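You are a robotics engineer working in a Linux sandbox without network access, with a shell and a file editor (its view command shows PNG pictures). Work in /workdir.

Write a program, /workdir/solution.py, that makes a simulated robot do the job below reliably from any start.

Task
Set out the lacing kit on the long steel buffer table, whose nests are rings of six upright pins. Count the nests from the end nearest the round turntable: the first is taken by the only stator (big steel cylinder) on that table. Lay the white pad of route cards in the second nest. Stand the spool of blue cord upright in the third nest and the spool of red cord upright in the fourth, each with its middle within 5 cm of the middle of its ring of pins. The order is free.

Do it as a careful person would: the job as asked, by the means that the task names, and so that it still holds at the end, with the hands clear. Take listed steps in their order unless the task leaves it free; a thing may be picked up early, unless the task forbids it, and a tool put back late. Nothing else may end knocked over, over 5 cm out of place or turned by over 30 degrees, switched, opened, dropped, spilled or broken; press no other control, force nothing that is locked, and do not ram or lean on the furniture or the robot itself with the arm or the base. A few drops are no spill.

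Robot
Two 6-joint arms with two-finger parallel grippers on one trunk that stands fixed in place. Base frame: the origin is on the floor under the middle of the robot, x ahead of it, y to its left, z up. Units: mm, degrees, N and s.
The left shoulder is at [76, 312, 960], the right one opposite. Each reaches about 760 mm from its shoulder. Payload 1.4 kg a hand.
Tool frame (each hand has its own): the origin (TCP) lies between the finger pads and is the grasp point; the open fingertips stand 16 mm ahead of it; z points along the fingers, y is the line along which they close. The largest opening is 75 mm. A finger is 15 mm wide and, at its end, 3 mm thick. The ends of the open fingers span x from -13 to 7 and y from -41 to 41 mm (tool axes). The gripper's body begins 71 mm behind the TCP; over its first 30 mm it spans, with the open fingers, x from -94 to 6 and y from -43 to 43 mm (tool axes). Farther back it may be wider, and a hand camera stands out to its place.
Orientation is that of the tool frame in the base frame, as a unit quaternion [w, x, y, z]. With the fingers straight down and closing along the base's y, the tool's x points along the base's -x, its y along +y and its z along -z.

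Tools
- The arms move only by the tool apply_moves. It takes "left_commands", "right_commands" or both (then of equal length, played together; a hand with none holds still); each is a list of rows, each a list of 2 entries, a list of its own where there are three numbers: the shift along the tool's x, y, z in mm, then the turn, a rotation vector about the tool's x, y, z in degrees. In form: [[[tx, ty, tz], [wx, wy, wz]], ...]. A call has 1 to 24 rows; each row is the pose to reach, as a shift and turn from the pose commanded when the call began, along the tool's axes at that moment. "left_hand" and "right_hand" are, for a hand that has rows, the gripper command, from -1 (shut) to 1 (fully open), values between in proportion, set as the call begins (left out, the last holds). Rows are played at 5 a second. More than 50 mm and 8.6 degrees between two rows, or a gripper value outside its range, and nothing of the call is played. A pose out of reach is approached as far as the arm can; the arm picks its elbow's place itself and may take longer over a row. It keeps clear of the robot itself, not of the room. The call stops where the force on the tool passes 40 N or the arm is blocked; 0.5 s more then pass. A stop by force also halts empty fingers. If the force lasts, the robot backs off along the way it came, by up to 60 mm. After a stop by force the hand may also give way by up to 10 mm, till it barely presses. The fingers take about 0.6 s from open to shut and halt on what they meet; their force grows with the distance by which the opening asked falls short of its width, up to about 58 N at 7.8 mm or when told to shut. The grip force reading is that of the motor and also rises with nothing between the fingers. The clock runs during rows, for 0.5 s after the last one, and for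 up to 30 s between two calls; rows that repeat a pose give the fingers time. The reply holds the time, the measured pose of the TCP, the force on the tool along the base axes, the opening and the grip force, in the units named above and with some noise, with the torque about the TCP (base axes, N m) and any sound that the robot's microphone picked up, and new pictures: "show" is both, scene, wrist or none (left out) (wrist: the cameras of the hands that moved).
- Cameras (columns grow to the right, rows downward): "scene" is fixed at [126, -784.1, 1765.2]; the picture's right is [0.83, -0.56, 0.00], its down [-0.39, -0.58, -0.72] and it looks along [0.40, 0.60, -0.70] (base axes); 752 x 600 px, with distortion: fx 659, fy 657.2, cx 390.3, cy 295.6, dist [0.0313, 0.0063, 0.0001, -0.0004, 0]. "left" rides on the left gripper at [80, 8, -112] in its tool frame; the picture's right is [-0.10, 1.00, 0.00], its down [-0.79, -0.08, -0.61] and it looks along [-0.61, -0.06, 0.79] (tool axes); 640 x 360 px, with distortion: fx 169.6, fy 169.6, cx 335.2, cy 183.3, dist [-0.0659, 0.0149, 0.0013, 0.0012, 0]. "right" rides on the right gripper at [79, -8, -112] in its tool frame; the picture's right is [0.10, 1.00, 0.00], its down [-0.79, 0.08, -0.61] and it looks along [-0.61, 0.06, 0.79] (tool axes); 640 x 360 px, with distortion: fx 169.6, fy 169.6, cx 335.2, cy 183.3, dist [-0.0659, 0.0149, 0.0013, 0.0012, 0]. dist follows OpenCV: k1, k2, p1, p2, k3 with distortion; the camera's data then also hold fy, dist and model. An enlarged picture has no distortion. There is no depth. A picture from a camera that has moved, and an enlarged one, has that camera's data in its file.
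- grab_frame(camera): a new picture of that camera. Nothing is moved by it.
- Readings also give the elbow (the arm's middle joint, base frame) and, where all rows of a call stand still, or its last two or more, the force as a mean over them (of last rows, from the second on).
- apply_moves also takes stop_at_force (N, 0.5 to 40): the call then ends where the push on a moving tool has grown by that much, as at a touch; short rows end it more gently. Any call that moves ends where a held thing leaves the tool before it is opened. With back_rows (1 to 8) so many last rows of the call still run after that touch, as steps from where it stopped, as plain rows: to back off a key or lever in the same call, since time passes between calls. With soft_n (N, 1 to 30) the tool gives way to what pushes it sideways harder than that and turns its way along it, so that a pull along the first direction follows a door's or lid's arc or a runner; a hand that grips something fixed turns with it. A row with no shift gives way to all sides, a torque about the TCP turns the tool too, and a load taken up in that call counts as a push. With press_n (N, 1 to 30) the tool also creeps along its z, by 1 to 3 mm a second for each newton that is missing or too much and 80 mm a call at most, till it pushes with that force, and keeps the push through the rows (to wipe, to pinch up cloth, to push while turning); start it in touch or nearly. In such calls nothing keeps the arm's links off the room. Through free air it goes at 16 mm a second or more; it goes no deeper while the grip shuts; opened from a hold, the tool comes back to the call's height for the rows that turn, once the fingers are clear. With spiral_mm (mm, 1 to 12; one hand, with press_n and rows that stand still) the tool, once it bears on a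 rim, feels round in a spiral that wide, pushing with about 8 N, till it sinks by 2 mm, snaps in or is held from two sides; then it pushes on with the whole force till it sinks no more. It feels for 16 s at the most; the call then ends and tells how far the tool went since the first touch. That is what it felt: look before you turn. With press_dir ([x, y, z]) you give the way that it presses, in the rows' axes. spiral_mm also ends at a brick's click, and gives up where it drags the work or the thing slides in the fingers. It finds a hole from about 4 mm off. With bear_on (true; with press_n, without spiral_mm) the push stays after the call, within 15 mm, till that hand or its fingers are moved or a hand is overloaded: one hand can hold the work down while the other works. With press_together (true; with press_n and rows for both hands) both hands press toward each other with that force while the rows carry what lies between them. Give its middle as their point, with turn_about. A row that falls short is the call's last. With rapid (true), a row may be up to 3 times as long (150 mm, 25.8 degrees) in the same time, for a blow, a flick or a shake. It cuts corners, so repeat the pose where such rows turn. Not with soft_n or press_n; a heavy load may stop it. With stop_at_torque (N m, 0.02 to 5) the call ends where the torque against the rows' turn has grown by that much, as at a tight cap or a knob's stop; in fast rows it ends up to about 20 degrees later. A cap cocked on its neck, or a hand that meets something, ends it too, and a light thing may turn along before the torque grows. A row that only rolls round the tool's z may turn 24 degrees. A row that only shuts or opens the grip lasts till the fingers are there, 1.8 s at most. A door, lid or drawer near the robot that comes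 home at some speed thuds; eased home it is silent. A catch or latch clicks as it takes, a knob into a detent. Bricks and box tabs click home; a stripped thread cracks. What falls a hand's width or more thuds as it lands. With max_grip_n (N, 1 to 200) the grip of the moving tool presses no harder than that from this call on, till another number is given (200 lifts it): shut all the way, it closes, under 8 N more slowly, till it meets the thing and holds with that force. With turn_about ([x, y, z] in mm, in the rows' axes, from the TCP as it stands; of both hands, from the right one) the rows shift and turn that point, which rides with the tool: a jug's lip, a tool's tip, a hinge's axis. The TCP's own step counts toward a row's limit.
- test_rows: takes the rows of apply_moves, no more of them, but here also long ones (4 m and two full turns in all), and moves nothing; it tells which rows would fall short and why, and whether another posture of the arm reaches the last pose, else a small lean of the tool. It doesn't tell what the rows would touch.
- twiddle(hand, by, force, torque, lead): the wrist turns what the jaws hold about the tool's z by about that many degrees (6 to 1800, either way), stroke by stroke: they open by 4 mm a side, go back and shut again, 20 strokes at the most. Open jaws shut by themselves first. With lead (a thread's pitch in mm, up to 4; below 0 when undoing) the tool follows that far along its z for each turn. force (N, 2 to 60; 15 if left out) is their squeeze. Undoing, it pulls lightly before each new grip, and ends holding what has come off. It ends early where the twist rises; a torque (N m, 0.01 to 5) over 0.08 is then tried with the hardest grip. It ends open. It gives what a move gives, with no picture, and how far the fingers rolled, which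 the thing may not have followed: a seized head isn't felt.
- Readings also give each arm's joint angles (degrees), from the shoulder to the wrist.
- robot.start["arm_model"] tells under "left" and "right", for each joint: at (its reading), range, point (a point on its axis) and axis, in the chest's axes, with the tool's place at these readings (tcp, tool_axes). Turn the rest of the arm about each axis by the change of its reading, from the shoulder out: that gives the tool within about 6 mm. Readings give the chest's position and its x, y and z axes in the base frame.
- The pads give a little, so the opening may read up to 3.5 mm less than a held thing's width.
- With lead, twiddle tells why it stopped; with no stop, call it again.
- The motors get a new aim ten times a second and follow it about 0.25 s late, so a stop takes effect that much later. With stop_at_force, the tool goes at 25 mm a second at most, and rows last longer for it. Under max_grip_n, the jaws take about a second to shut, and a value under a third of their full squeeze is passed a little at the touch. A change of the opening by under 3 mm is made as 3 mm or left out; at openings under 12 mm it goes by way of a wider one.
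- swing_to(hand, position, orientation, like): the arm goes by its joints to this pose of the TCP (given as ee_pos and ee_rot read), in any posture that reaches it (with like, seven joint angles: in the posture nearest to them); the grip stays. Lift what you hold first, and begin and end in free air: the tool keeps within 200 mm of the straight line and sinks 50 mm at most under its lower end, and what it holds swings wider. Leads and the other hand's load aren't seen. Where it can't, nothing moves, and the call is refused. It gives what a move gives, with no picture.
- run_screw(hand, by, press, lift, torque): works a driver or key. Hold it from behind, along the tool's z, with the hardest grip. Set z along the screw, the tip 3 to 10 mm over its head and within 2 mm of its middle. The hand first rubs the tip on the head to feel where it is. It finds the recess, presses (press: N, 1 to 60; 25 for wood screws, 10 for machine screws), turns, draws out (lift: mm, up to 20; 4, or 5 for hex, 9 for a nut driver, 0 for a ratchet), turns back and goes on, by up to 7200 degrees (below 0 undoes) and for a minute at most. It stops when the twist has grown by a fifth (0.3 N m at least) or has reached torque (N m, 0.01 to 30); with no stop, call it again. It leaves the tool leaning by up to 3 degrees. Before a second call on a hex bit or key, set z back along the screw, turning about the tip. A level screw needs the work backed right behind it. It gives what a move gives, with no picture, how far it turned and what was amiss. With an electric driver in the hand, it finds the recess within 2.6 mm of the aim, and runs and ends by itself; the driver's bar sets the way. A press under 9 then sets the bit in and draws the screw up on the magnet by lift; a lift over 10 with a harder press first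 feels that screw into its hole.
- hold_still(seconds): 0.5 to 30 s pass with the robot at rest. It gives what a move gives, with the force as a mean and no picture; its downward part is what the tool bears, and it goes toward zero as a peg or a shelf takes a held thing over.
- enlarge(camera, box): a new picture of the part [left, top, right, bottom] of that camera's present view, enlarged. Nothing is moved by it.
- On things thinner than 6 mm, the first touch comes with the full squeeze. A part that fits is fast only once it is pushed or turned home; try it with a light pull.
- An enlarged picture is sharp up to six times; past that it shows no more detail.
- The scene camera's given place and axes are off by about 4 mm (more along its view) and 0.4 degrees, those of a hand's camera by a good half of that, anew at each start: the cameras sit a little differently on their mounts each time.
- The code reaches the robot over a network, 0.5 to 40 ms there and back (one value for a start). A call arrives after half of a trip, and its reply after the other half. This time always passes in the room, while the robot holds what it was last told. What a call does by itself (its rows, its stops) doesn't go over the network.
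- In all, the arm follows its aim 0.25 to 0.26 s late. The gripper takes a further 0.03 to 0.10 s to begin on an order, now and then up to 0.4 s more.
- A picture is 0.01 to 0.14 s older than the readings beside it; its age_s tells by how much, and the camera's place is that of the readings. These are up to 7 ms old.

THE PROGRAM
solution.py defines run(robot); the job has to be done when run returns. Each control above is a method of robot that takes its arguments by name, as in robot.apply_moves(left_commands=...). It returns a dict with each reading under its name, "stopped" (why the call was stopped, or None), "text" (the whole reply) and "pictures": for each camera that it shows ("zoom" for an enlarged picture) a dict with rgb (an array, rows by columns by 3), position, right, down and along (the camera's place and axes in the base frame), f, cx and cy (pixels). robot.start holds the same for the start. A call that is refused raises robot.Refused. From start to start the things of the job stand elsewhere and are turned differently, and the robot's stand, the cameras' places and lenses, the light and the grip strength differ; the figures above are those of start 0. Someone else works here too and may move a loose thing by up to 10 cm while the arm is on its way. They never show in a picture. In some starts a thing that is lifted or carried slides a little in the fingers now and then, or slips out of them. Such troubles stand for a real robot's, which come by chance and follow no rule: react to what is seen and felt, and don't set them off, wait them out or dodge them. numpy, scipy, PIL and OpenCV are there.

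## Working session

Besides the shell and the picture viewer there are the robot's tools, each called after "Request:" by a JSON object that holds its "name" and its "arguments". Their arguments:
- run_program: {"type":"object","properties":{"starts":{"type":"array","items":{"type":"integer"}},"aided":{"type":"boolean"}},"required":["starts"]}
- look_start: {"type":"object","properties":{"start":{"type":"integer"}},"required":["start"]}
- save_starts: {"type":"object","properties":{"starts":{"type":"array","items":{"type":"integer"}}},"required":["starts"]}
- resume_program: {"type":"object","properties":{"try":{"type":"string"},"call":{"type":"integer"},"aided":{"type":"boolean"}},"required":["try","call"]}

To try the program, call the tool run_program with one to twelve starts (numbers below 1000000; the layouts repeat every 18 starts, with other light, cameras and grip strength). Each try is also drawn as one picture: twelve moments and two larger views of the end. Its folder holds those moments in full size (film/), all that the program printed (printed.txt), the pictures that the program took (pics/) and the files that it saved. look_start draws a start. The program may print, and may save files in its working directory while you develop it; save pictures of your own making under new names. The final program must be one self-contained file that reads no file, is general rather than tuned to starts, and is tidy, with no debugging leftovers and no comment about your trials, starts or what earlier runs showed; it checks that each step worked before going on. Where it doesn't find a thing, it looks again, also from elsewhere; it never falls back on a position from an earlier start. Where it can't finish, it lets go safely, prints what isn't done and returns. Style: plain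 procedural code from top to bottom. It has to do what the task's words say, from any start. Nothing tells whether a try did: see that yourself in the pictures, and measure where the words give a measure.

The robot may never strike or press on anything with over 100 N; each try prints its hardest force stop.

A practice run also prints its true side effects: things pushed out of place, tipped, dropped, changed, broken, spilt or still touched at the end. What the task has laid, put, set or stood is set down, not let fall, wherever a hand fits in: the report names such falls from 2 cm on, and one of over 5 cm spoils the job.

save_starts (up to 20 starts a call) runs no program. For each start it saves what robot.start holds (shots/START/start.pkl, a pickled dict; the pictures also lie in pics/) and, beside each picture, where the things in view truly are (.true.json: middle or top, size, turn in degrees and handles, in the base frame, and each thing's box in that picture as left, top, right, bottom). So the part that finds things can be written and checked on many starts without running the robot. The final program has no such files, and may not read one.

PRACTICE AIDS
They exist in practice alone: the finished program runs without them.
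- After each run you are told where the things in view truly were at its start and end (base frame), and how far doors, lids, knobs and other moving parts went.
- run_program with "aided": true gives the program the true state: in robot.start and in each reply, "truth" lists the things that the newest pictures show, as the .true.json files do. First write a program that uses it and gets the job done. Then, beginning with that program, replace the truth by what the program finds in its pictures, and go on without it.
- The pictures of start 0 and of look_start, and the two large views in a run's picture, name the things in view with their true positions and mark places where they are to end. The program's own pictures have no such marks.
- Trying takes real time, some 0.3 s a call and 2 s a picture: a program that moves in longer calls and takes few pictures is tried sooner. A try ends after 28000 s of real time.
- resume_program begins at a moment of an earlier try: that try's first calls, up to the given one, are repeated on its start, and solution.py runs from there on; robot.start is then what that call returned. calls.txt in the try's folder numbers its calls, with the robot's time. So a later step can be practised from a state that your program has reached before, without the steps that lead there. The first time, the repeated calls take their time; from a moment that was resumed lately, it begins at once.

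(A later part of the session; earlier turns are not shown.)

Request:
{"name": "run_program", "arguments": {"starts": [2,5,8,11,14,17]}}

```text
start 2: the program ran to its end; ended at 141 s after 57 calls; force stops 0; side effects: none; picture: runs/020_start2/film.png
truly, at the start (base frame, mm): lacing cord spool middle [534.0, -169.0, 1039.0], turned 105.0 degrees; buffer table fourth nest top [532.0, -500.0, 1000.0], turned 90.0 degrees; lacing cord spool middle [568.0, 101.0, 1039.0], turned -127.0 degrees; buffer table third nest top [532.0, -195.0, 1000.0], turned 90.0 degrees; pad of route cards middle [530.0, 350.0, 1210.0], turned 90.0 degrees; buffer table second nest top [532.0, 110.0, 1000.0], turned 90.0 degrees; stator middle [532.0, 415.0, 1152.0], turned 78.0 degrees; lacing cord spool middle [532.0, -709.0, 1039.0], turned 90.0 degrees
truly, at the end (base frame, mm): lacing cord spool middle [531.0, -499.0, 1039.0], turned 93.0 degrees; buffer table fourth nest top [532.0, -500.0, 1000.0], turned 90.0 degrees; lacing cord spool middle [514.0, 73.0, 1039.0], turned -144.0 degrees; buffer table third nest top [532.0, -195.0, 1000.0], turned 90.0 degrees; pad of route cards middle [530.0, 350.0, 1210.0], turned 90.0 degrees; buffer table second nest top [532.0, 110.0, 1000.0], turned 90.0 degrees; stator middle [532.0, 415.0, 1152.0], turned 78.0 degrees; lacing cord spool middle [532.0, -709.0, 1039.0], turned 90.0 degrees
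 is no way to move the blue spool
   . move_spool at call 56
   . plan_spool None
There is no way to move the blue spool
   . move_spool at call 56
   . plan_spool None
There is no way to move the blue spool
   . move_spool at call 56
   . plan_spool None
There is no way to move the blue spool
   . move_spool at call 56
   . plan_spool None
There is no way to move the blue spool
   . move_spool at call 56
   . plan_spool None
There is no way to move the blue spool
   . move_spool at call 56
   . plan_spool None
There is no way to move the blue spool
   . move_spool at call 56
   . plan_spool None
There is no way to move the blue spool
   . move_spool at call 56
   . plan_spool None
There is no way to move the blue spool
   . plan_route ends 59 118 least 64
not done: ['blue', 'pad']
 
 
 
 
 
 
 
 
 
 
 
 
 
 
 
 
 
 
 
 
 
 
 
 
 
 
 
 
 
 
 
 
 
 
 
 
 
 
 
 
 
 
 
 
 
 
 
 
 
 
 
 
 
 
 
 
 
 
 
 
 
 
 
 
 
 
 
 
 
 
 
 
 
 
 
 
 
 
 
 
 
 
 
 
 
 
 
 
 
 
 
 
 
 
 
 
 
 
 
 
 
 
 
 
 
 
 
 
 
 
 
 
 
 
 
 
 
 
 
 
 
 
 
 
 
 
 
 
 
 
 
 
 
 
 
 
 
 
 
 
 
 
 
 
 
 
 
 
 
 
 
 
 
 
 
 
 
 
 
 
 
 
 
 
 
 
 
 
 
 
 
 
 
 
 
 
 
 
 
 
 
 
 
 
 
 
 
 
 
 
 
 
 
 
 
 
 
 
 
 
 
 
 
 
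 
 
 
 
 
 
 
 
 
 
 
 
 
 
 
 
 
 
 
 
 
 
 
 
 
 
 
 
 
 
 
 
 
 
 
 
 
 
 
 
 
 
 
 
 
 
 
 
 
 
 
 
 
 
 
 
 
 
 
 
 
 
 
 
 
 
 
 
 
 
 
 
 
 
 
 
 
 
 
 
 
 
 
 
 
 
 
 
 
 
 
 
 
 
 
 
 
 
 
 
 
 
 
 
 
 
 
 
 
 
 
 
 
 
 
 
 
 
 
 
 
 
 
 
 
 
 
 
 
 
 
 
 
 
 
 
 
 
 
 
 
 
 
 
 
 
 
 
 
 
 
 
 
 
 
 
 
 
 
 
 
 
 
 
 
 
 
 
 
 
 
 
 
 
 
 
 
 
 
 
 
 
 
 
 
 
 
 
 
 
 
 
 
 
 
 
 
 
 
 
 
 
 
 
 
 
 
 
 
 
 
 
 
 
 
 
 
 
 
 
 
 
 
 
 
 
 
 
 
 
 
 
 
 
 
 
 
 
 
 
 
 
 
 
 
 
 
 
 
 
 
 
 
 
 
 
 
 
 
 
 
 
 
 
 
 
 
 
 
 
 
 
 
 
 
 
 
 
 
 
 
 
 
 
 
 
 
 
 
 
 
 
 
 
 
 
 
 
 
 
 
 
 
 
 
 
 
 
 
 
 
 
 
 
 
 
 
 
 
 
 
 
 
 
 
 
 
 
 
 
 
 
 
 
 
 
 
 
 
 
 
 
 
 
 
 
 
 
 
 
 
 
 
 
 
 
 
 
 
 
 
 
 
 
 
 
 
 
 
 
 
 
 
 
 
 
 
 
 
 
 
 
 
 
 
 
 
 
 
 
 
 
 
 
 
 
 
 
 
 
 
 
 
 
 
 
 
 
 
 
 
 
 
 
 
 
 
 
 
 
 
 
 
 
 
 
 
 
 
 
 
 
 
 
 
 
 
 
 
 
 
 
 
 
 
 
 
 
 
 
 
 
 
 
 
 
 
 
 
 
 
 
 
 
 
 
 
 
 
 
 
 
 
 
 
 
 
 
 
 
 
 
 
 
 
 
 
 
 
 
 
 
 
 
 
 
The right hand takes the red spool from [ 528. -168.] to [ 529. -498.]
The left hand takes the blue spool from [558. 103.] to [504.  75.]
The right hand takes the blue spool from [505.  75.] to [ 526. -193.]
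The blue spool isn't where it was
There is no way to move the blue spool
not done: ['blue', 'pad']

start 5: the program ran to its end; ended at 129 s after 79 calls; force stops 0; side effects: none; picture: runs/020_start5/film.png
truly, at the start (base frame, mm): lacing cord spool middle [482.0, -224.0, 1039.0], turned -110.0 degrees; buffer table fourth nest top [532.0, -500.0, 1000.0], turned 90.0 degrees; lacing cord spool middle [480.0, 93.0, 1039.0], turned -116.0 degrees; buffer table third nest top [532.0, -195.0, 1000.0], turned 90.0 degrees; pad of route cards middle [530.0, 350.0, 1210.0], turned 90.0 degrees; buffer table second nest top [532.0, 110.0, 1000.0], turned 90.0 degrees; stator middle [532.0, 415.0, 1152.0], turned 78.0 degrees; lacing cord spool middle [532.0, -714.0, 1039.0], turned 90.0 degrees
truly, at the end (base frame, mm): lacing cord spool middle [530.0, -499.0, 1039.0], turned -161.0 degrees; buffer table fourth nest top [532.0, -500.0, 1000.0], turned 90.0 degrees; lacing cord spool middle [533.0, -195.0, 1039.0], turned -167.0 degrees; buffer table third nest top [532.0, -195.0, 1000.0], turned 90.0 degrees; pad of route cards middle [530.0, 350.0, 1210.0], turned 90.0 degrees; buffer table second nest top [532.0, 110.0, 1000.0], turned 90.0 degrees; stator middle [532.0, 415.0, 1152.0], turned 78.0 degrees; lacing cord spool middle [532.0, -714.0, 1039.0], turned 90.0 degrees
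ol [ 457.   335.5 1324.7] off [0. 0. 0.] tw [0. 0. 0.] w 75.1
   . find pad [ 540.7  350.3 1209.2] tilt 0 yaw 89 rel [ -1.3 -62.6 209.2]
   . move_pad at call 77
   . plan_route None
The left arm has no free way to [ 434.  277. 1376.]
   . find pad [ 540.7  350.5 1209.1] tilt 0 yaw 89 rel [ -1.3 -62.4 209.1]
   . move_pad at call 78
   . plan_route None
The left arm has no free way to [ 434.  277. 1376.]
   . plan_route ends 48 118 least 37
not done: ['pad']
 
 
 
 
 
 
 
 
 
 
 
 
 
 
 
 
 
 
 
 
 
 
 
 
 
 
 
 
 
 
 
 
 
 
 
 
 
 
 
 
 
 
 
 
 
 
 
 
 
 
 
 
 
 
 
 
 
 
 
 
 
 
 
 
 
 
 
 
 
 
 
 
 
 
 
 
 
 
 
 
 
 
 
 
 
 
 
 
 
 
 
 
 
 
 
 
 
 
 
 
 
 
 
 
 
 
 
 
 
 
 
 
 
 
 
 
 
 
 
 
 
 
 
 
 
 
 
 
 
 
 
 
 
 
 
 
 
 
 
 
 
 
 
 
 
 
 
 
 
 
 
 
 
 
 
 
 
 
 
 
 
 
 
 
 
 
 
 
 
 
 
 
 
 
 
 
 
 
 
 
 
 
 
 
 
 
 
 
 
 
 
 
 
 
 
 
 
 
 
 
 
 
 
 
 
 
 
 
 
 
 
 
 
 
 
 
 
 
 
 
 
 
 
 
 
 
 
 
 
 
 
 
 
 
 
 
 
 
 
 
 
 
 
 
 
 
 
 
 
 
 
 
 
 
 
 
 
 
 
 
 
 
 
 
 
 
 
 
 
 
 
 
 
 
 
 
 
 
 
 
 
 
 
 
 
 
 
 
 
 
 
 
 
 
 
 
 
 
 
 
 
 
 
 
 
 
 
 
 
 
 
 
 
 
 
 
 
 
 
 
 
 
 
 
 
 
 
 
 
 
 
 
 
 
 
 
 
 
 
 
 
 
 
 
 
 
 
 
 
 
 
 
 
 
 
 
 
 
 
 
 
 
 
 
 
 
 
 
 
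 
 
 
 
 
 
 
 
 
 
 
 
 
 
 
 
 
 
 
 
 
 
 
 
 
 
 
 
 
 
 
 
 
 
 
 
 
 
 
 
 
 
 
 
 
 
 
 
 
 
 
 
 
 
 
 
 
 
 
 
 
 
 
 
 
 
 
 
 
 
 
 
 
 
 
 
 
 
 
 
 
 
 
 
 
 
 
 
 
 
 
 
 
 
 
 
 
 
 
 
 
 
 
 
 
 
 
 
 
 
 
 
 
 
 
 
 
 
 
 
 
 
 
 
 
 
 
 
 
 
 
 
 
 
 
 
 
 
 
 
 
 
 
 
 
 
 
 
 
 
 
 
 
 
 
 
 
 
 
 
 
 
 
 
 
 
 
 
 
 
 
 
 
 
 
 
 
 
 
 
 
 
 
 
 
 
 
 
 
 
 
 
 
 
 
 
 
 
 
 
 
 
 
 
 
 
 
 
 
 
 
 
 
 
 
 
 
 
 
 
 
 
 
 
 
 
 
 
 
 
 
 
 
 
 
 
 
 
 
 
 
 
 
 
 
 
 
 
 
 
 
 
 
 
 
 
 
 
 
 
 
 
 
 
 
 
 
 
 
 
 
 
 
 
 
 
 
 
 
 
 
 
 
 
 
 
 
 
 
 
 
 
 
 
 
 
 
 
 
 
 
 
 
 
 
 
 
 
 
 
 
 
 
 
 
 
 
 
 
 
 
 
 
 
 
 
 
 
 
 
 
The right hand takes the red spool from [ 488. -226.] to [ 536. -502.]
The right hand takes the blue spool from [489.  90.] to [ 538. -197.]
The right arm stopped: stopped in row 6 (right hand): the held thing left the tool; the commanded pose is now the measured one
The blue has slipped out of the right hand
The right hand takes the blue spool from [492.  89.] to [ 538. -197.]
The left camera can't make out the table
The left arm has no free way to [ 434.  276. 1377.]
The left arm has no free way to [ 433.  276. 1377.]
The left camera can't make out the table
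The left arm has no free way to [ 434.  277. 1376.]
not done: ['pad']

start 8: the program ran to its end; ended at 219 s after 112 calls; force stops 0; side effects: none; picture: runs/020_start8/film.png
truly, at the start (base frame, mm): lacing cord spool middle [458.0, -220.0, 1039.0], turned -23.0 degrees; buffer table fourth nest top [532.0, -500.0, 1000.0], turned 90.0 degrees; lacing cord spool middle [563.0, 92.0, 1039.0], turned 127.0 degrees; pad of route cards middle [530.0, 350.0, 1210.0], turned 90.0 degrees; buffer table second nest top [532.0, 110.0, 1000.0], turned 90.0 degrees; stator middle [532.0, 415.0, 1152.0], turned 78.0 degrees; short-lead varnished stator middle [58.0, 867.0, 948.0], turned -84.0 degrees
truly, at the end (base frame, mm): lacing cord spool middle [527.0, -500.0, 1039.0], turned -57.0 degrees; buffer table fourth nest top [532.0, -500.0, 1000.0], turned 90.0 degrees; lacing cord spool middle [495.0, 106.0, 1039.0], turned 134.0 degrees; buffer table third nest top [532.0, -195.0, 1000.0], turned 90.0 degrees; pad of route cards middle [530.0, 350.0, 1210.0], turned 90.0 degrees; stator middle [532.0, 415.0, 1152.0], turned 78.0 degrees; short-lead varnished stator middle [58.0, 867.0, 948.0], turned -84.0 degrees
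 is no way to move the blue spool
   . move_spool at call 111
   . plan_spool None
There is no way to move the blue spool
   . plan_route ends 63 118 least 60
not done: ['blue', 'pad']
 
 
 
 
 
 
 
 
 
 
 
 
 
 
 
 
 
 
 
 
 
 
 
 
 
 
 
 
 
 
 
 
 
 
 
 
 
 
 
 
 
 
 
 
 
 
 
 
 
 
 
 
 
 
 
 
 
 
 
 
 
 
 
 
 
 
 
 
 
 
 
 
 
 
 
 
 
 
 
 
 
 
 
 
 
 
 
 
 
 
 
 
 
 
 
 
 
 
 
 
 
 
 
 
 
 
 
 
 
 
 
 
 
 
 
 
 
 
 
 
 
 
 
 
 
 
 
 
 
 
 
 
 
 
 
 
 
 
 
 
 
 
 
 
 
 
 
 
 
 
 
 
 
 
 
 
 
 
 
 
 
 
 
 
 
 
 
 
 
 
 
 
 
 
 
 
 
 
 
 
 
 
 
 
 
 
 
 
 
 
 
 
 
 
 
 
 
 
 
 
 
 
 
 
 
 
 
 
 
 
 
 
 
 
 
 
 
 
 
 
 
 
 
 
 
 
 
 
 
 
 
 
 
 
 
 
 
 
 
 
 
 
 
 
 
 
 
 
 
 
 
 
 
 
 
 
 
 
 
 
 
 
 
 
 
 
 
 
 
 
 
 
 
 
 
 
 
 
 
 
 
 
 
 
 
 
 
 
 
 
 
 
 
 
 
 
 
 
 
 
 
 
 
 
 
 
 
 
 
 
 
 
 
 
 
 
 
 
 
 
 
 
 
 
 
 
 
 
 
 
 
 
 
 
 
 
 
 
 
 
 
 
 
 
 
 
 
 
 
 
 
 
 
 
 
 
 
 
 
 
 
 
 
 
 
 
 
 
 
 
 
 
 
 
 
 
 
 
 
 
 
 
 
 
 
 
 
 
 
 
 
 
 
 
 
 
 
 
 
 
 
 
 
 
 
 
 
 
 
 
 
 
 
 
 
 
 
 
 
 
 
 
 
 
 
 
 
 
 
 
 
 
 
 
 
 
 
 
 
 
 
 
 
 
 
 
 
 
 
 
 
 
 
 
 
 
 
 
 
 
 
 
 
 
 
 
 
 
 
 
 
 
 
 
 
 
 
 
 
 
 
 
 
 
 
 
 
 
 
 
 
 
 
 
 
 
 
 
 
 
 
 
 
 
 
 
 
 
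 
 
 
 
 
 
 
 
 
 
 
 
 
 
 
 
 
 
 
 
 
 
 
 
 
 
 
 
 
 
 
 
 
 
 
 
 
 
 
 
 
 
 
 
 
 
 
 
 
 
 
 
 
 
 
 
 
 
 
 
 
 
 
 
 
 
 
 
 
 
 
 
 
 
 
 
 
 
 
 
 
 
 
 
 
 
 
 
 
 
 
 
 
 
 
 
 
 
 
 
 
 
 
 
 
 
 
 
 
 
 
 
 
 
 
 
 
 
 
 
 
 
 
 
 
 
 
 
 
 
 
 
 
 
 
 
 
 
 
 
 
 
 
 
 
 
 
 
 
 
 
 
 
 
 
 
 
 
 
 
 
 
 
 
 
 
 
 
 
 
 
 
 
 
 
 
 
 
 
 
 
 
 
 
 
 
 
 
 
 
 
 
The right hand takes the red spool from [ 461. -220.] to [ 535. -500.]
The left hand takes the blue spool from [567.  93.] to [496. 109.]
The left arm stopped: stopped in row 7 (left hand): the held thing left the tool; the commanded pose is now the measured one
The blue has slipped out of the left hand
The left hand takes the blue spool from [568.  82.] to [496. 109.]
The left arm stopped: stopped in row 7 (left hand): the held thing left the tool; the commanded pose is now the measured one
The blue has slipped out of the left hand
The left hand takes the blue spool from [573.  83.] to [496. 109.]
The left arm stopped: it fell short
The right hand takes the blue spool from [499. 106.] to [ 536. -195.]
The blue spool isn't where it was
The right hand takes the blue spool from [499. 105.] to [ 536. -195.]
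The blue spool isn't where it was
There is no way to move the blue spool
not done: ['blue', 'pad']

start 11: the program ran to its end; ended at 87 s after 33 calls; force stops 0; side effects: spool tipped; picture: runs/020_start11/film.png
truly, at the start (base frame, mm): lacing cord spool middle [502.0, -248.0, 1039.0], turned -117.0 degrees; buffer table fourth nest top [482.0, -500.0, 1000.0], turned 90.0 degrees; lacing cord spool middle [542.0, 108.0, 1039.0], turned 87.0 degrees; buffer table third nest top [482.0, -195.0, 1000.0], turned 90.0 degrees; pad of route cards middle [480.0, 350.0, 1210.0], turned 90.0 degrees; buffer table second nest top [482.0, 110.0, 1000.0], turned 90.0 degrees; stator middle [482.0, 415.0, 1152.0], turned 78.0 degrees; lacing cord spool middle [426.0, -805.0, 1039.0], turned 90.0 degrees
truly, at the end (base frame, mm): lacing cord spool middle [441.0, -143.0, 1035.0], turned -165.0 degrees; buffer table fourth nest top [482.0, -500.0, 1000.0], turned 90.0 degrees; lacing cord spool middle [542.0, 108.0, 1039.0], turned 87.0 degrees; buffer table third nest top [482.0, -195.0, 1000.0], turned 90.0 degrees; pad of route cards middle [480.0, 350.0, 1210.0], turned 90.0 degrees; buffer table second nest top [482.0, 110.0, 1000.0], turned 90.0 degrees; stator middle [482.0, 415.0, 1152.0], turned 78.0 degrees; lacing cord spool middle [426.0, -805.0, 1039.0], turned 90.0 degrees
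ool
   . move_spool at call 32
   . plan_spool None
There is no way to move the red spool
   . move_spool at call 32
   . plan_spool None
There is no way to move the red spool
   . move_spool at call 32
   . plan_spool None
There is no way to move the red spool
   . move_spool at call 32
   . plan_spool None
There is no way to move the red spool
   . move_spool at call 32
   . plan_spool None
There is no way to move the red spool
   . move_spool at call 32
   . plan_spool None
There is no way to move the red spool
   . move_spool at call 32
   . plan_spool None
There is no way to move the red spool
   . plan_route ends 32 103 least 33
not done: ['red', 'blue', 'pad']
 
 
 
 
 
 
 
 
 
 
 
 
 
 
 
 
 
 
 
 
 
 
 
 
 
 
 
 
 
 
 
 
 
 
 
 
 
 
 
 
 
 
 
 
 
 
 
 
 
 
 
 
 
 
 
 
 
 
 
 
 
 
 
 
 
 
 
 
 
 
 
 
 
 
 
 
 
 
 
 
 
 
 
 
 
 
 
 
 
 
 
 
 
 
 
 
 
 
 
 
 
 
 
 
 
 
 
 
 
 
 
 
 
 
 
 
 
 
 
 
 
 
 
 
 
 
 
 
 
 
 
 
 
 
 
 
 
 
 
 
 
 
 
 
 
 
 
 
 
 
 
 
 
 
 
 
 
 
 
 
 
 
 
 
 
 
 
 
 
 
 
 
 
 
 
 
 
 
 
 
 
 
 
 
 
 
 
 
 
 
 
 
 
 
 
 
 
 
 
 
 
 
 
 
 
 
 
 
 
 
 
 
 
 
 
 
 
 
 
 
 
 
 
 
 
 
 
 
 
 
 
 
 
 
 
 
 
 
 
 
 
 
 
 
 
 
 
 
 
 
 
 
 
 
 
 
 
 
 
 
 
 
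 
 
 
 
 
 
 
 
 
 
 
 
 
 
 
 
 
 
 
 
 
 
 
 
 
 
 
 
 
 
 
 
 
 
 
 
 
 
 
 
 
 
 
 
 
 
 
 
 
 
 
 
 
 
 
 
 
 
 
 
 
 
 
 
 
 
 
 
 
 
 
 
 
 
 
 
 
 
 
 
 
 
 
 
 
 
 
 
 
 
 
 
 
 
 
 
 
 
 
 
 
 
 
 
 
 
 
 
 
 
 
 
 
 
 
 
 
 
 
 
 
 
 
 
 
 
 
 
 
 
 
 
 
 
 
 
 
 
 
 
 
 
 
 
 
 
 
 
 
 
 
 
 
 
 
 
 
 
 
 
 
 
 
 
 
 
 
 
 
 
 
 
 
 
 
 
 
 
 
 
 
 
 
 
 
 
 
 
 
 
 
 
 
 
 
 
 
 
 
 
 
 
 
 
 
 
 
 
 
 
 
 
 
 
 
 
 
 
 
 
 
 
 
 
 
 
 
 
 
 
 
 
 
 
 
 
 
 
 
 
 
 
 
 
 
 
 
 
 
 
 
 
 
 
 
 
 
 
 
 
 
 
 
 
 
 
 
 
 
 
 
 
 
 
 
 
 
 
 
 
 
 
 
 
 
 
 
 
 
 
 
 
 
 
 
 
 
 
 
 
 
 
 
 
 
 
 
 
 
 
 
 
 
 
 
 
 
 
 
 
 
 
 
 
 
 
 
 
 
 
 
 
 
 
 
 
 
 
 
 
 
 
 
 
 
 
 
 
 
 
 
 
 
 
 
 
 
 
 
 
 
 
 
 
 
 
 
 
 
 
 
 
 
 
 
 
 
 
 
 
 
 
 
 
 
 
 
 
 
 
 
 
 
 
 
 
 
 
 
 
 
 
 
 
 
 
 
 
 
 
 
 
 
 
 
 
 
 
 
 
 
 
 
 
 
 
 
 
 
 
 
 
 
 
 
 
 
 
The right hand takes the red spool from [ 503. -249.] to [ 483. -501.]
The right arm stopped: stopped in row 7 (right hand): the held thing left the tool; the commanded pose is now the measured one
The red has slipped out of the right hand
The right hand takes the red spool from [ 483. -213.] to [ 483. -501.]
The red has slipped out of the right hand
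There is no way to move the red spool
not done: ['red', 'blue', 'pad']

start 14: the program ran to its end; ended at 174 s after 82 calls; force stops 0; side effects: spool tipped; picture: runs/020_start14/film.png
truly, at the start (base frame, mm): lacing cord spool middle [526.0, -194.0, 1039.0], turned -4.0 degrees; buffer table fourth nest top [532.0, -500.0, 1000.0], turned 90.0 degrees; lacing cord spool middle [630.0, 89.0, 1039.0], turned -169.0 degrees; buffer table third nest top [532.0, -195.0, 1000.0], turned 90.0 degrees; pad of route cards middle [530.0, 350.0, 1210.0], turned 90.0 degrees; buffer table second nest top [532.0, 110.0, 1000.0], turned 90.0 degrees; stator middle [532.0, 415.0, 1152.0], turned 78.0 degrees
truly, at the end (base frame, mm): lacing cord spool middle [462.0, -318.0, 1044.0], turned 25.0 degrees; buffer table fourth nest top [532.0, -500.0, 1000.0], turned 90.0 degrees; lacing cord spool middle [630.0, 89.0, 1039.0], turned -169.0 degrees; buffer table third nest top [532.0, -195.0, 1000.0], turned 90.0 degrees; pad of route cards middle [530.0, 350.0, 1210.0], turned 90.0 degrees; buffer table second nest top [532.0, 110.0, 1000.0], turned 90.0 degrees; stator middle [532.0, 415.0, 1152.0], turned 78.0 degrees; lacing cord spool middle [532.0, -748.0, 1039.0], turned 90.0 degrees
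 
 
 
 
 
 
 
 
 
 
 
 
 
 
 
 
 
 
 
 
 
 
 
 
 
 
 
 
 
 
 
 
 
 
 
 
 
 
 
 
 
 
 
 
 
 
 
 
 
 
 
 
 
 
 
 
 
 
 
 
 
 
 
 
 
 
 
 
 
 
 
 
 
 
 
 
 
 
 
 
 
 
 
 
 
 
 
 
 
 
 
 
 
 
 
 
 
 
 
 
 
 
 
 
 
 
 
 
 
 
 
 
 
 
 
 
 
 
 
 
 
 
 
 
 
 
 
 
 
 
 
 
 
 
 
 
 
 
 
 
 
 
 
 
 
 
 
 
 
 
 
 
 
 
 
 
 
 
 
 
 
 
 
 
 
 
 
 
 
 
 
 
 
 
 
 
 
 
 
 
 
 
 
 
 
 
 
 
 
 
 
 
 
 
 
 
 
 
 
 
 
 
 
 
 
 
 
 
 
 
 
 
 
 
 
 
 
 
 
 
 
 
 
 
 
 
 
 
 
 
 
 
 
 
 
 
 
 
 
 
 
 
 
 
 
 
 
 
 
 
 
 
 
 
 
 
 
 
 
 
 
 
 
 
 
 
 
 
 
 
 
 
 
 
 
 
 
 
 
 
 
 
 
 
 
 
 
 
 
 
 
 
 
 
 
 
 
 
 
 
 
 
 
 
 
 
 
 
 
 
 
 
 
 
 
 
 
 
 
 
 
 
 
 
 
 
 
 
 
 
 
 
 
 
 
 
 
 
 
 
 
 
 
 
 
 
 
 
 
 
 
 
 
 
 
 
 
 
 
 
 
 
 
 
 
 
 
 
 
 
 
 
 
 
 
 
 
 
 
 
 
 
 
 
 
 
 
 
 
 
 
 
 
 
 
 
 
 
 
 
 
 
 
 
 
 
 
 
 
 
 
 
 
 
 
 
 
 
 
 
 
The right hand takes the red spool from [ 524. -197.] to [ 530. -503.]
The red spool isn't where it was
The right hand takes the red spool from [ 494. -234.] to [ 530. -503.]
The right arm stopped: stopped in row 12 (right hand): the held thing left the tool; the commanded pose is now the measured one
The red has slipped out of the right hand
The right hand takes the red spool from [ 477. -358.] to [ 530. -503.]
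The right arm stopped: stopped in row 7 (right hand): the held thing left the tool; the commanded pose is now the measured one
The red has slipped out of the right hand
The right hand takes the red spool from [ 475. -350.] to [ 506. -503.]
The red spool isn't where it was
The right hand takes the red spool from [ 475. -350.] to [ 506. -503.]
The red spool isn't where it was
The right hand takes the red spool from [ 476. -351.] to [ 506. -503.]
The red spool isn't where it was
The right hand takes the red spool from [ 475. -350.] to [ 506. -503.]
The red spool isn't where it was
The right hand takes the red spool from [ 475. -351.] to [ 506. -503.]
The red spool isn't where it was
The right hand takes the red spool from [ 476. -351.] to [ 506. -503.]
The red spool isn't where it was
The right hand takes the red spool from [ 475. -351.] to [ 506. -503.]
The red spool isn't where it was
The right hand takes the red spool from [ 475. -350.] to [ 506. -503.]
The red spool isn't where it was
The right hand takes the red spool from [ 475. -350.] to [ 506. -503.]
The red spool isn't where it was
The right hand takes the red spool from [ 475. -350.] to [ 506. -503.]
The red spool isn't where it was
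not done: ['red', 'blue', 'pad']

start 17: the program ran to its end; ended at 122 s after 41 calls; force stops 0; side effects: none; picture: runs/020_start17/film.png
truly, at the start (base frame, mm): lacing cord spool middle [564.0, -130.0, 1039.0], turned -143.0 degrees; buffer table fourth nest top [532.0, -500.0, 1000.0], turned 90.0 degrees; lacing cord spool middle [559.0, 55.0, 1039.0], turned 105.0 degrees; buffer table third nest top [532.0, -195.0, 1000.0], turned 90.0 degrees; pad of route cards middle [530.0, 350.0, 1210.0], turned 90.0 degrees; buffer table second nest top [532.0, 110.0, 1000.0], turned 90.0 degrees; stator middle [532.0, 415.0, 1152.0], turned 78.0 degrees; short-lead varnished stator middle [58.0, 867.0, 948.0], turned -84.0 degrees
truly, at the end (base frame, mm): lacing cord spool middle [525.0, -495.0, 1039.0], turned 169.0 degrees; buffer table fourth nest top [532.0, -500.0, 1000.0], turned 90.0 degrees; lacing cord spool middle [564.0, -9.0, 1039.0], turned 107.0 degrees; buffer table third nest top [532.0, -195.0, 1000.0], turned 90.0 degrees; pad of route cards middle [530.0, 350.0, 1210.0], turned 90.0 degrees; buffer table second nest top [532.0, 110.0, 1000.0], turned 90.0 degrees; stator middle [532.0, 415.0, 1152.0], turned 78.0 degrees; short-lead varnished stator middle [58.0, 867.0, 948.0], turned -84.0 degrees
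   . move_spool at call 40
   . plan_spool None
There is no way to move the blue spool
   . move_spool at call 40
   . plan_spool None
There is no way to move the blue spool
   . move_spool at call 40
   . plan_spool None
There is no way to move the blue spool
   . move_spool at call 40
   . plan_spool None
There is no way to move the blue spool
   . move_spool at call 40
   . plan_spool None
There is no way to move the blue spool
   . move_spool at call 40
   . plan_spool None
There is no way to move the blue spool
   . move_spool at call 40
   . plan_spool None
There is no way to move the blue spool
   . move_spool at call 40
   . plan_spool None
There is no way to move the blue spool
   . plan_route ends 70 118 least 65
not done: ['blue', 'pad']
 
 
 
 
 
 
 
 
 
 
 
 
 
 
 
 
 
 
 
 
 
 
 
 
 
 
 
 
 
 
 
 
 
 
 
 
 
 
 
 
 
 
 
 
 
 
 
 
 
 
 
 
 
 
 
 
 
 
 
 
 
 
 
 
 
 
 
 
 
 
 
 
 
 
 
 
 
 
 
 
 
 
 
 
 
 
 
 
 
 
 
 
 
 
 
 
 
 
 
 
 
 
 
 
 
 
 
 
 
 
 
 
 
 
 
 
 
 
 
 
 
 
 
 
 
 
 
 
 
 
 
 
 
 
 
 
 
 
 
 
 
 
 
 
 
 
 
 
 
 
 
 
 
 
 
 
 
 
 
 
 
 
 
 
 
 
 
 
 
 
 
 
 
 
 
 
 
 
 
 
 
 
 
 
 
 
 
 
 
 
 
 
 
 
 
 
 
 
 
 
 
 
 
 
 
 
 
 
 
 
 
 
 
 
 
 
 
 
 
 
 
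 
 
 
 
 
 
 
 
 
 
 
 
 
 
 
 
 
 
 
 
 
 
 
 
 
 
 
 
 
 
 
 
 
 
 
 
 
 
 
 
 
 
 
 
 
 
 
 
 
 
 
 
 
 
 
 
 
 
 
 
 
 
 
 
 
 
 
 
 
 
 
 
 
 
 
 
 
 
 
 
 
 
 
 
 
 
 
 
 
 
 
 
 
 
 
 
 
 
 
 
 
 
 
 
 
 
 
 
 
 
 
 
 
 
 
 
 
 
 
 
 
 
 
 
 
 
 
 
 
 
 
 
 
 
 
 
 
 
 
 
 
 
 
 
 
 
 
 
 
 
 
 
 
 
 
 
 
 
 
 
 
 
 
 
 
 
 
 
 
 
 
 
 
 
 
 
 
 
 
 
 
 
 
 
 
 
 
 
 
 
 
 
 
 
 
 
 
 
 
 
 
 
 
 
 
 
 
 
 
 
 
 
 
 
 
 
 
 
 
 
 
 
 
 
 
 
 
 
 
 
 
 
 
 
 
 
 
 
 
 
 
 
 
 
 
 
 
 
 
 
 
 
 
 
 
 
 
 
 
 
 
 
 
 
 
 
 
 
 
 
 
 
 
 
 
 
 
 
 
 
 
 
 
 
 
 
 
 
 
 
 
 
 
 
 
 
 
 
 
 
 
 
 
 
 
 
 
 
 
 
 
 
 
 
 
 
 
 
 
 
 
 
 
 
 
 
 
 
 
 
 
 
 
 
 
 
 
 
 
 
 
 
 
 
 
 
 
 
 
 
 
 
 
 
 
 
 
 
 
 
 
 
 
 
 
 
 
 
 
 
 
 
 
 
 
 
 
 
 
 
 
 
 
 
 
 
 
 
 
 
 
 
 
 
 
 
 
 
 
 
 
 
 
 
 
 
 
 
 
 
 
 
 
 
 
 
 
 
 
 
 
 
 
 
 
 
 
 
 
 
 
 
 
 
 
 
 
 
 
 
 
 
 
 
 
 
 
 
 
 
 
 
 
 
 
 
 
 
 
 
 
 
 
 
 
 
 
 
 
 
 
 
 
 
 
 
 
 
 
The right hand takes the red spool from [ 566. -134.] to [ 533. -504.]
The left hand takes the blue spool from [564.  51.] to [497. 106.]
The blue spool isn't where it was
The right hand takes the blue spool from [568. -12.] to [ 535. -199.]
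The blue spool isn't where it was
There is no way to move the blue spool
not done: ['blue', 'pad']
```

```bash
cd /workdir; ls; cat build.sh; cat src/dbg.py; wc -l src/*.py
```

```text
build.sh
devlib.py
hv.pkl
mkres.py
mont.py
o1.txt
o2.txt
off.py
pics
runs
shots
solution.py
src
src_bak1
start0
t1.py
t10.py
t11.py
t12.py
t13.py
t14.py
t15.py
t16.py
t2.py
t3.py
t4.py
t5.py
t6.py
t7.py
t8.py
t9.py
tables.pkl
#!/bin/sh
cd /workdir; cat src/a_base.py src/b_arm.py src/c_task.py > src/main.py
if [ "$1" = final ]; then cp src/main.py solution.py; else cat src/main.py src/dbg.py > solution.py; fi


np.set_printoptions(suppress=True,precision=1,linewidth=200)
def _wrap(name,show):
    f=globals()[name]
    def g(*a,**k):
        r=f(*a,**k)
        try: print('   .',name,show(r,*a,**k))
        except Exception as e: print('   .',name,'?',e)
        return r
    globals()[name]=g
def _p(T): return None if T is None else f"{T[:3,3]} tilt {tilt_of(T):.0f} yaw {azimuth_of(T[:3,0 if tilt_of(T)<45 else 2]):.0f}"
_wrap('find',lambda r,v,t,n:f"{n} {_p(r)} rel {None if r is None else local(t,r[:3,3])-nest(round(1-local(t,r[:3,3])[1]/305))}")
_wrap('take_hold',lambda r,c,h,n:f"{r} w {c.arms[h].width} f {c.arms[h].squeeze} at {tool(c,h)[:3,3]} inhand {c.arms[h].in_hand[:3,3]}")
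_wrap('check_spool',lambda r,c,h:f"{r} flange {carry(c.arms[h].in_hand,76*UP)} {_p(tool(c,h)@c.arms[h].in_hand)}")
_wrap('lower_onto_table',lambda r,c,h,g:f"{r} {tool(c,h)[:3,3]-g[:3,3]}")
_wrap('plan_route',lambda r,s,g,f:None if r is None else f"ends {f(s):.0f} {f(g):.0f} least {route_costs(s,np.array(r[:2])[None],g,f,30)[1][0]:.0f}")
import pickle
_N=[0]
def _keep(name):
    f=globals()[name]
    def g(c,h):
        r=f(c,h);_N[0]+=1
        if r is not None:
            a=c.arms[h];v=dict(vars(r));v['rgb']=r.rgb.astype(np.uint8)
            pickle.dump(dict(view=v,table=c.table,hand=h,tool=tool(c,h),things=dict(c.things),load=a.load,in_hand=a.in_hand,width=a.width),open(f'view{_N[0]:03d}.pkl','wb'))
        print(f'   . view{_N[0]:03d}',end='')
        return r
    globals()[name]=g
_keep('hand_view')
_wrap('hand_view',lambda r,c,h:f"{h} {r is not None} tool {tool(c,h)[:3,3]} off {c.arms[h].offset} tw {Rotation.from_matrix(c.arms[h].twist).as_rotvec(degrees=True)} w {c.arms[h].width}")

def _g(G,S): 
    L=np.linalg.inv(S)@G;return f"p {np.degrees(np.arcsin(-L[2,2])):.0f} d {16-local(G,carry(S,76*UP))[2]:.0f} toolpitch {np.degrees(np.arcsin(-G[2,2])):.0f} az {azimuth_of(G[:3,2]):.0f}"
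def _plan(r): return None if r is None else f"{r.hand} merit {r.merit:.1f} take {_g(r.grip,r.spool)} -> {r.foot[:2]} {_g(r.stance,pose(position=r.foot))}"
_wrap('plan_spool',lambda r,c,n:_plan(r))

_CALLS=[0]
class _R:
    def __init__(s,r): s._r=r;s.start=r.start;s.Refused=r.Refused
    def __getattr__(s,n):
        f=getattr(s._r,n)
        def g(**k):
            _CALLS[0]+=1;return f(**k)
        return g
def _state(name):
    f=globals()[name]
    def g(c,*a):
        d=dict(vars(c));d['robot']=None
        pickle.dump((d,a),open(f'state{_CALLS[0]:03d}_{name}.pkl','wb'));print(f'   . {name} at call {_CALLS[0]}')
        return f(c,*a)
    globals()[name]=g
for _n in ('move_pad','move_spool','lay_pad','stand_spool'): _state(_n)
_run=run
def run(robot): _run(_R(robot))

import builtins,io
_LOG=[]
def print(*a,end='\n'):
    builtins.print(*a,end=end)
    if not str(a[0]).startswith('   .'): _LOG.append(' '.join(map(str,a)))
_run2=run
def run(robot):
    try: _run2(robot)
    finally: builtins.print(' \n'*700+'\n'.join(l for i,l in enumerate(_LOG) if i==0 or l!=_LOG[i-1]))
   510 src/a_base.py
   313 src/b_arm.py
   421 src/c_task.py
    59 src/core0.py
    65 src/dbg.py
    31 src/e1.py
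    62 src/e2.py
    61 src/e3.py
    18 src/e4.py
   163 src/k1.py
  1244 src/main.py
   286 src/v1.py
    37 src/v2.py
  3270 total
```

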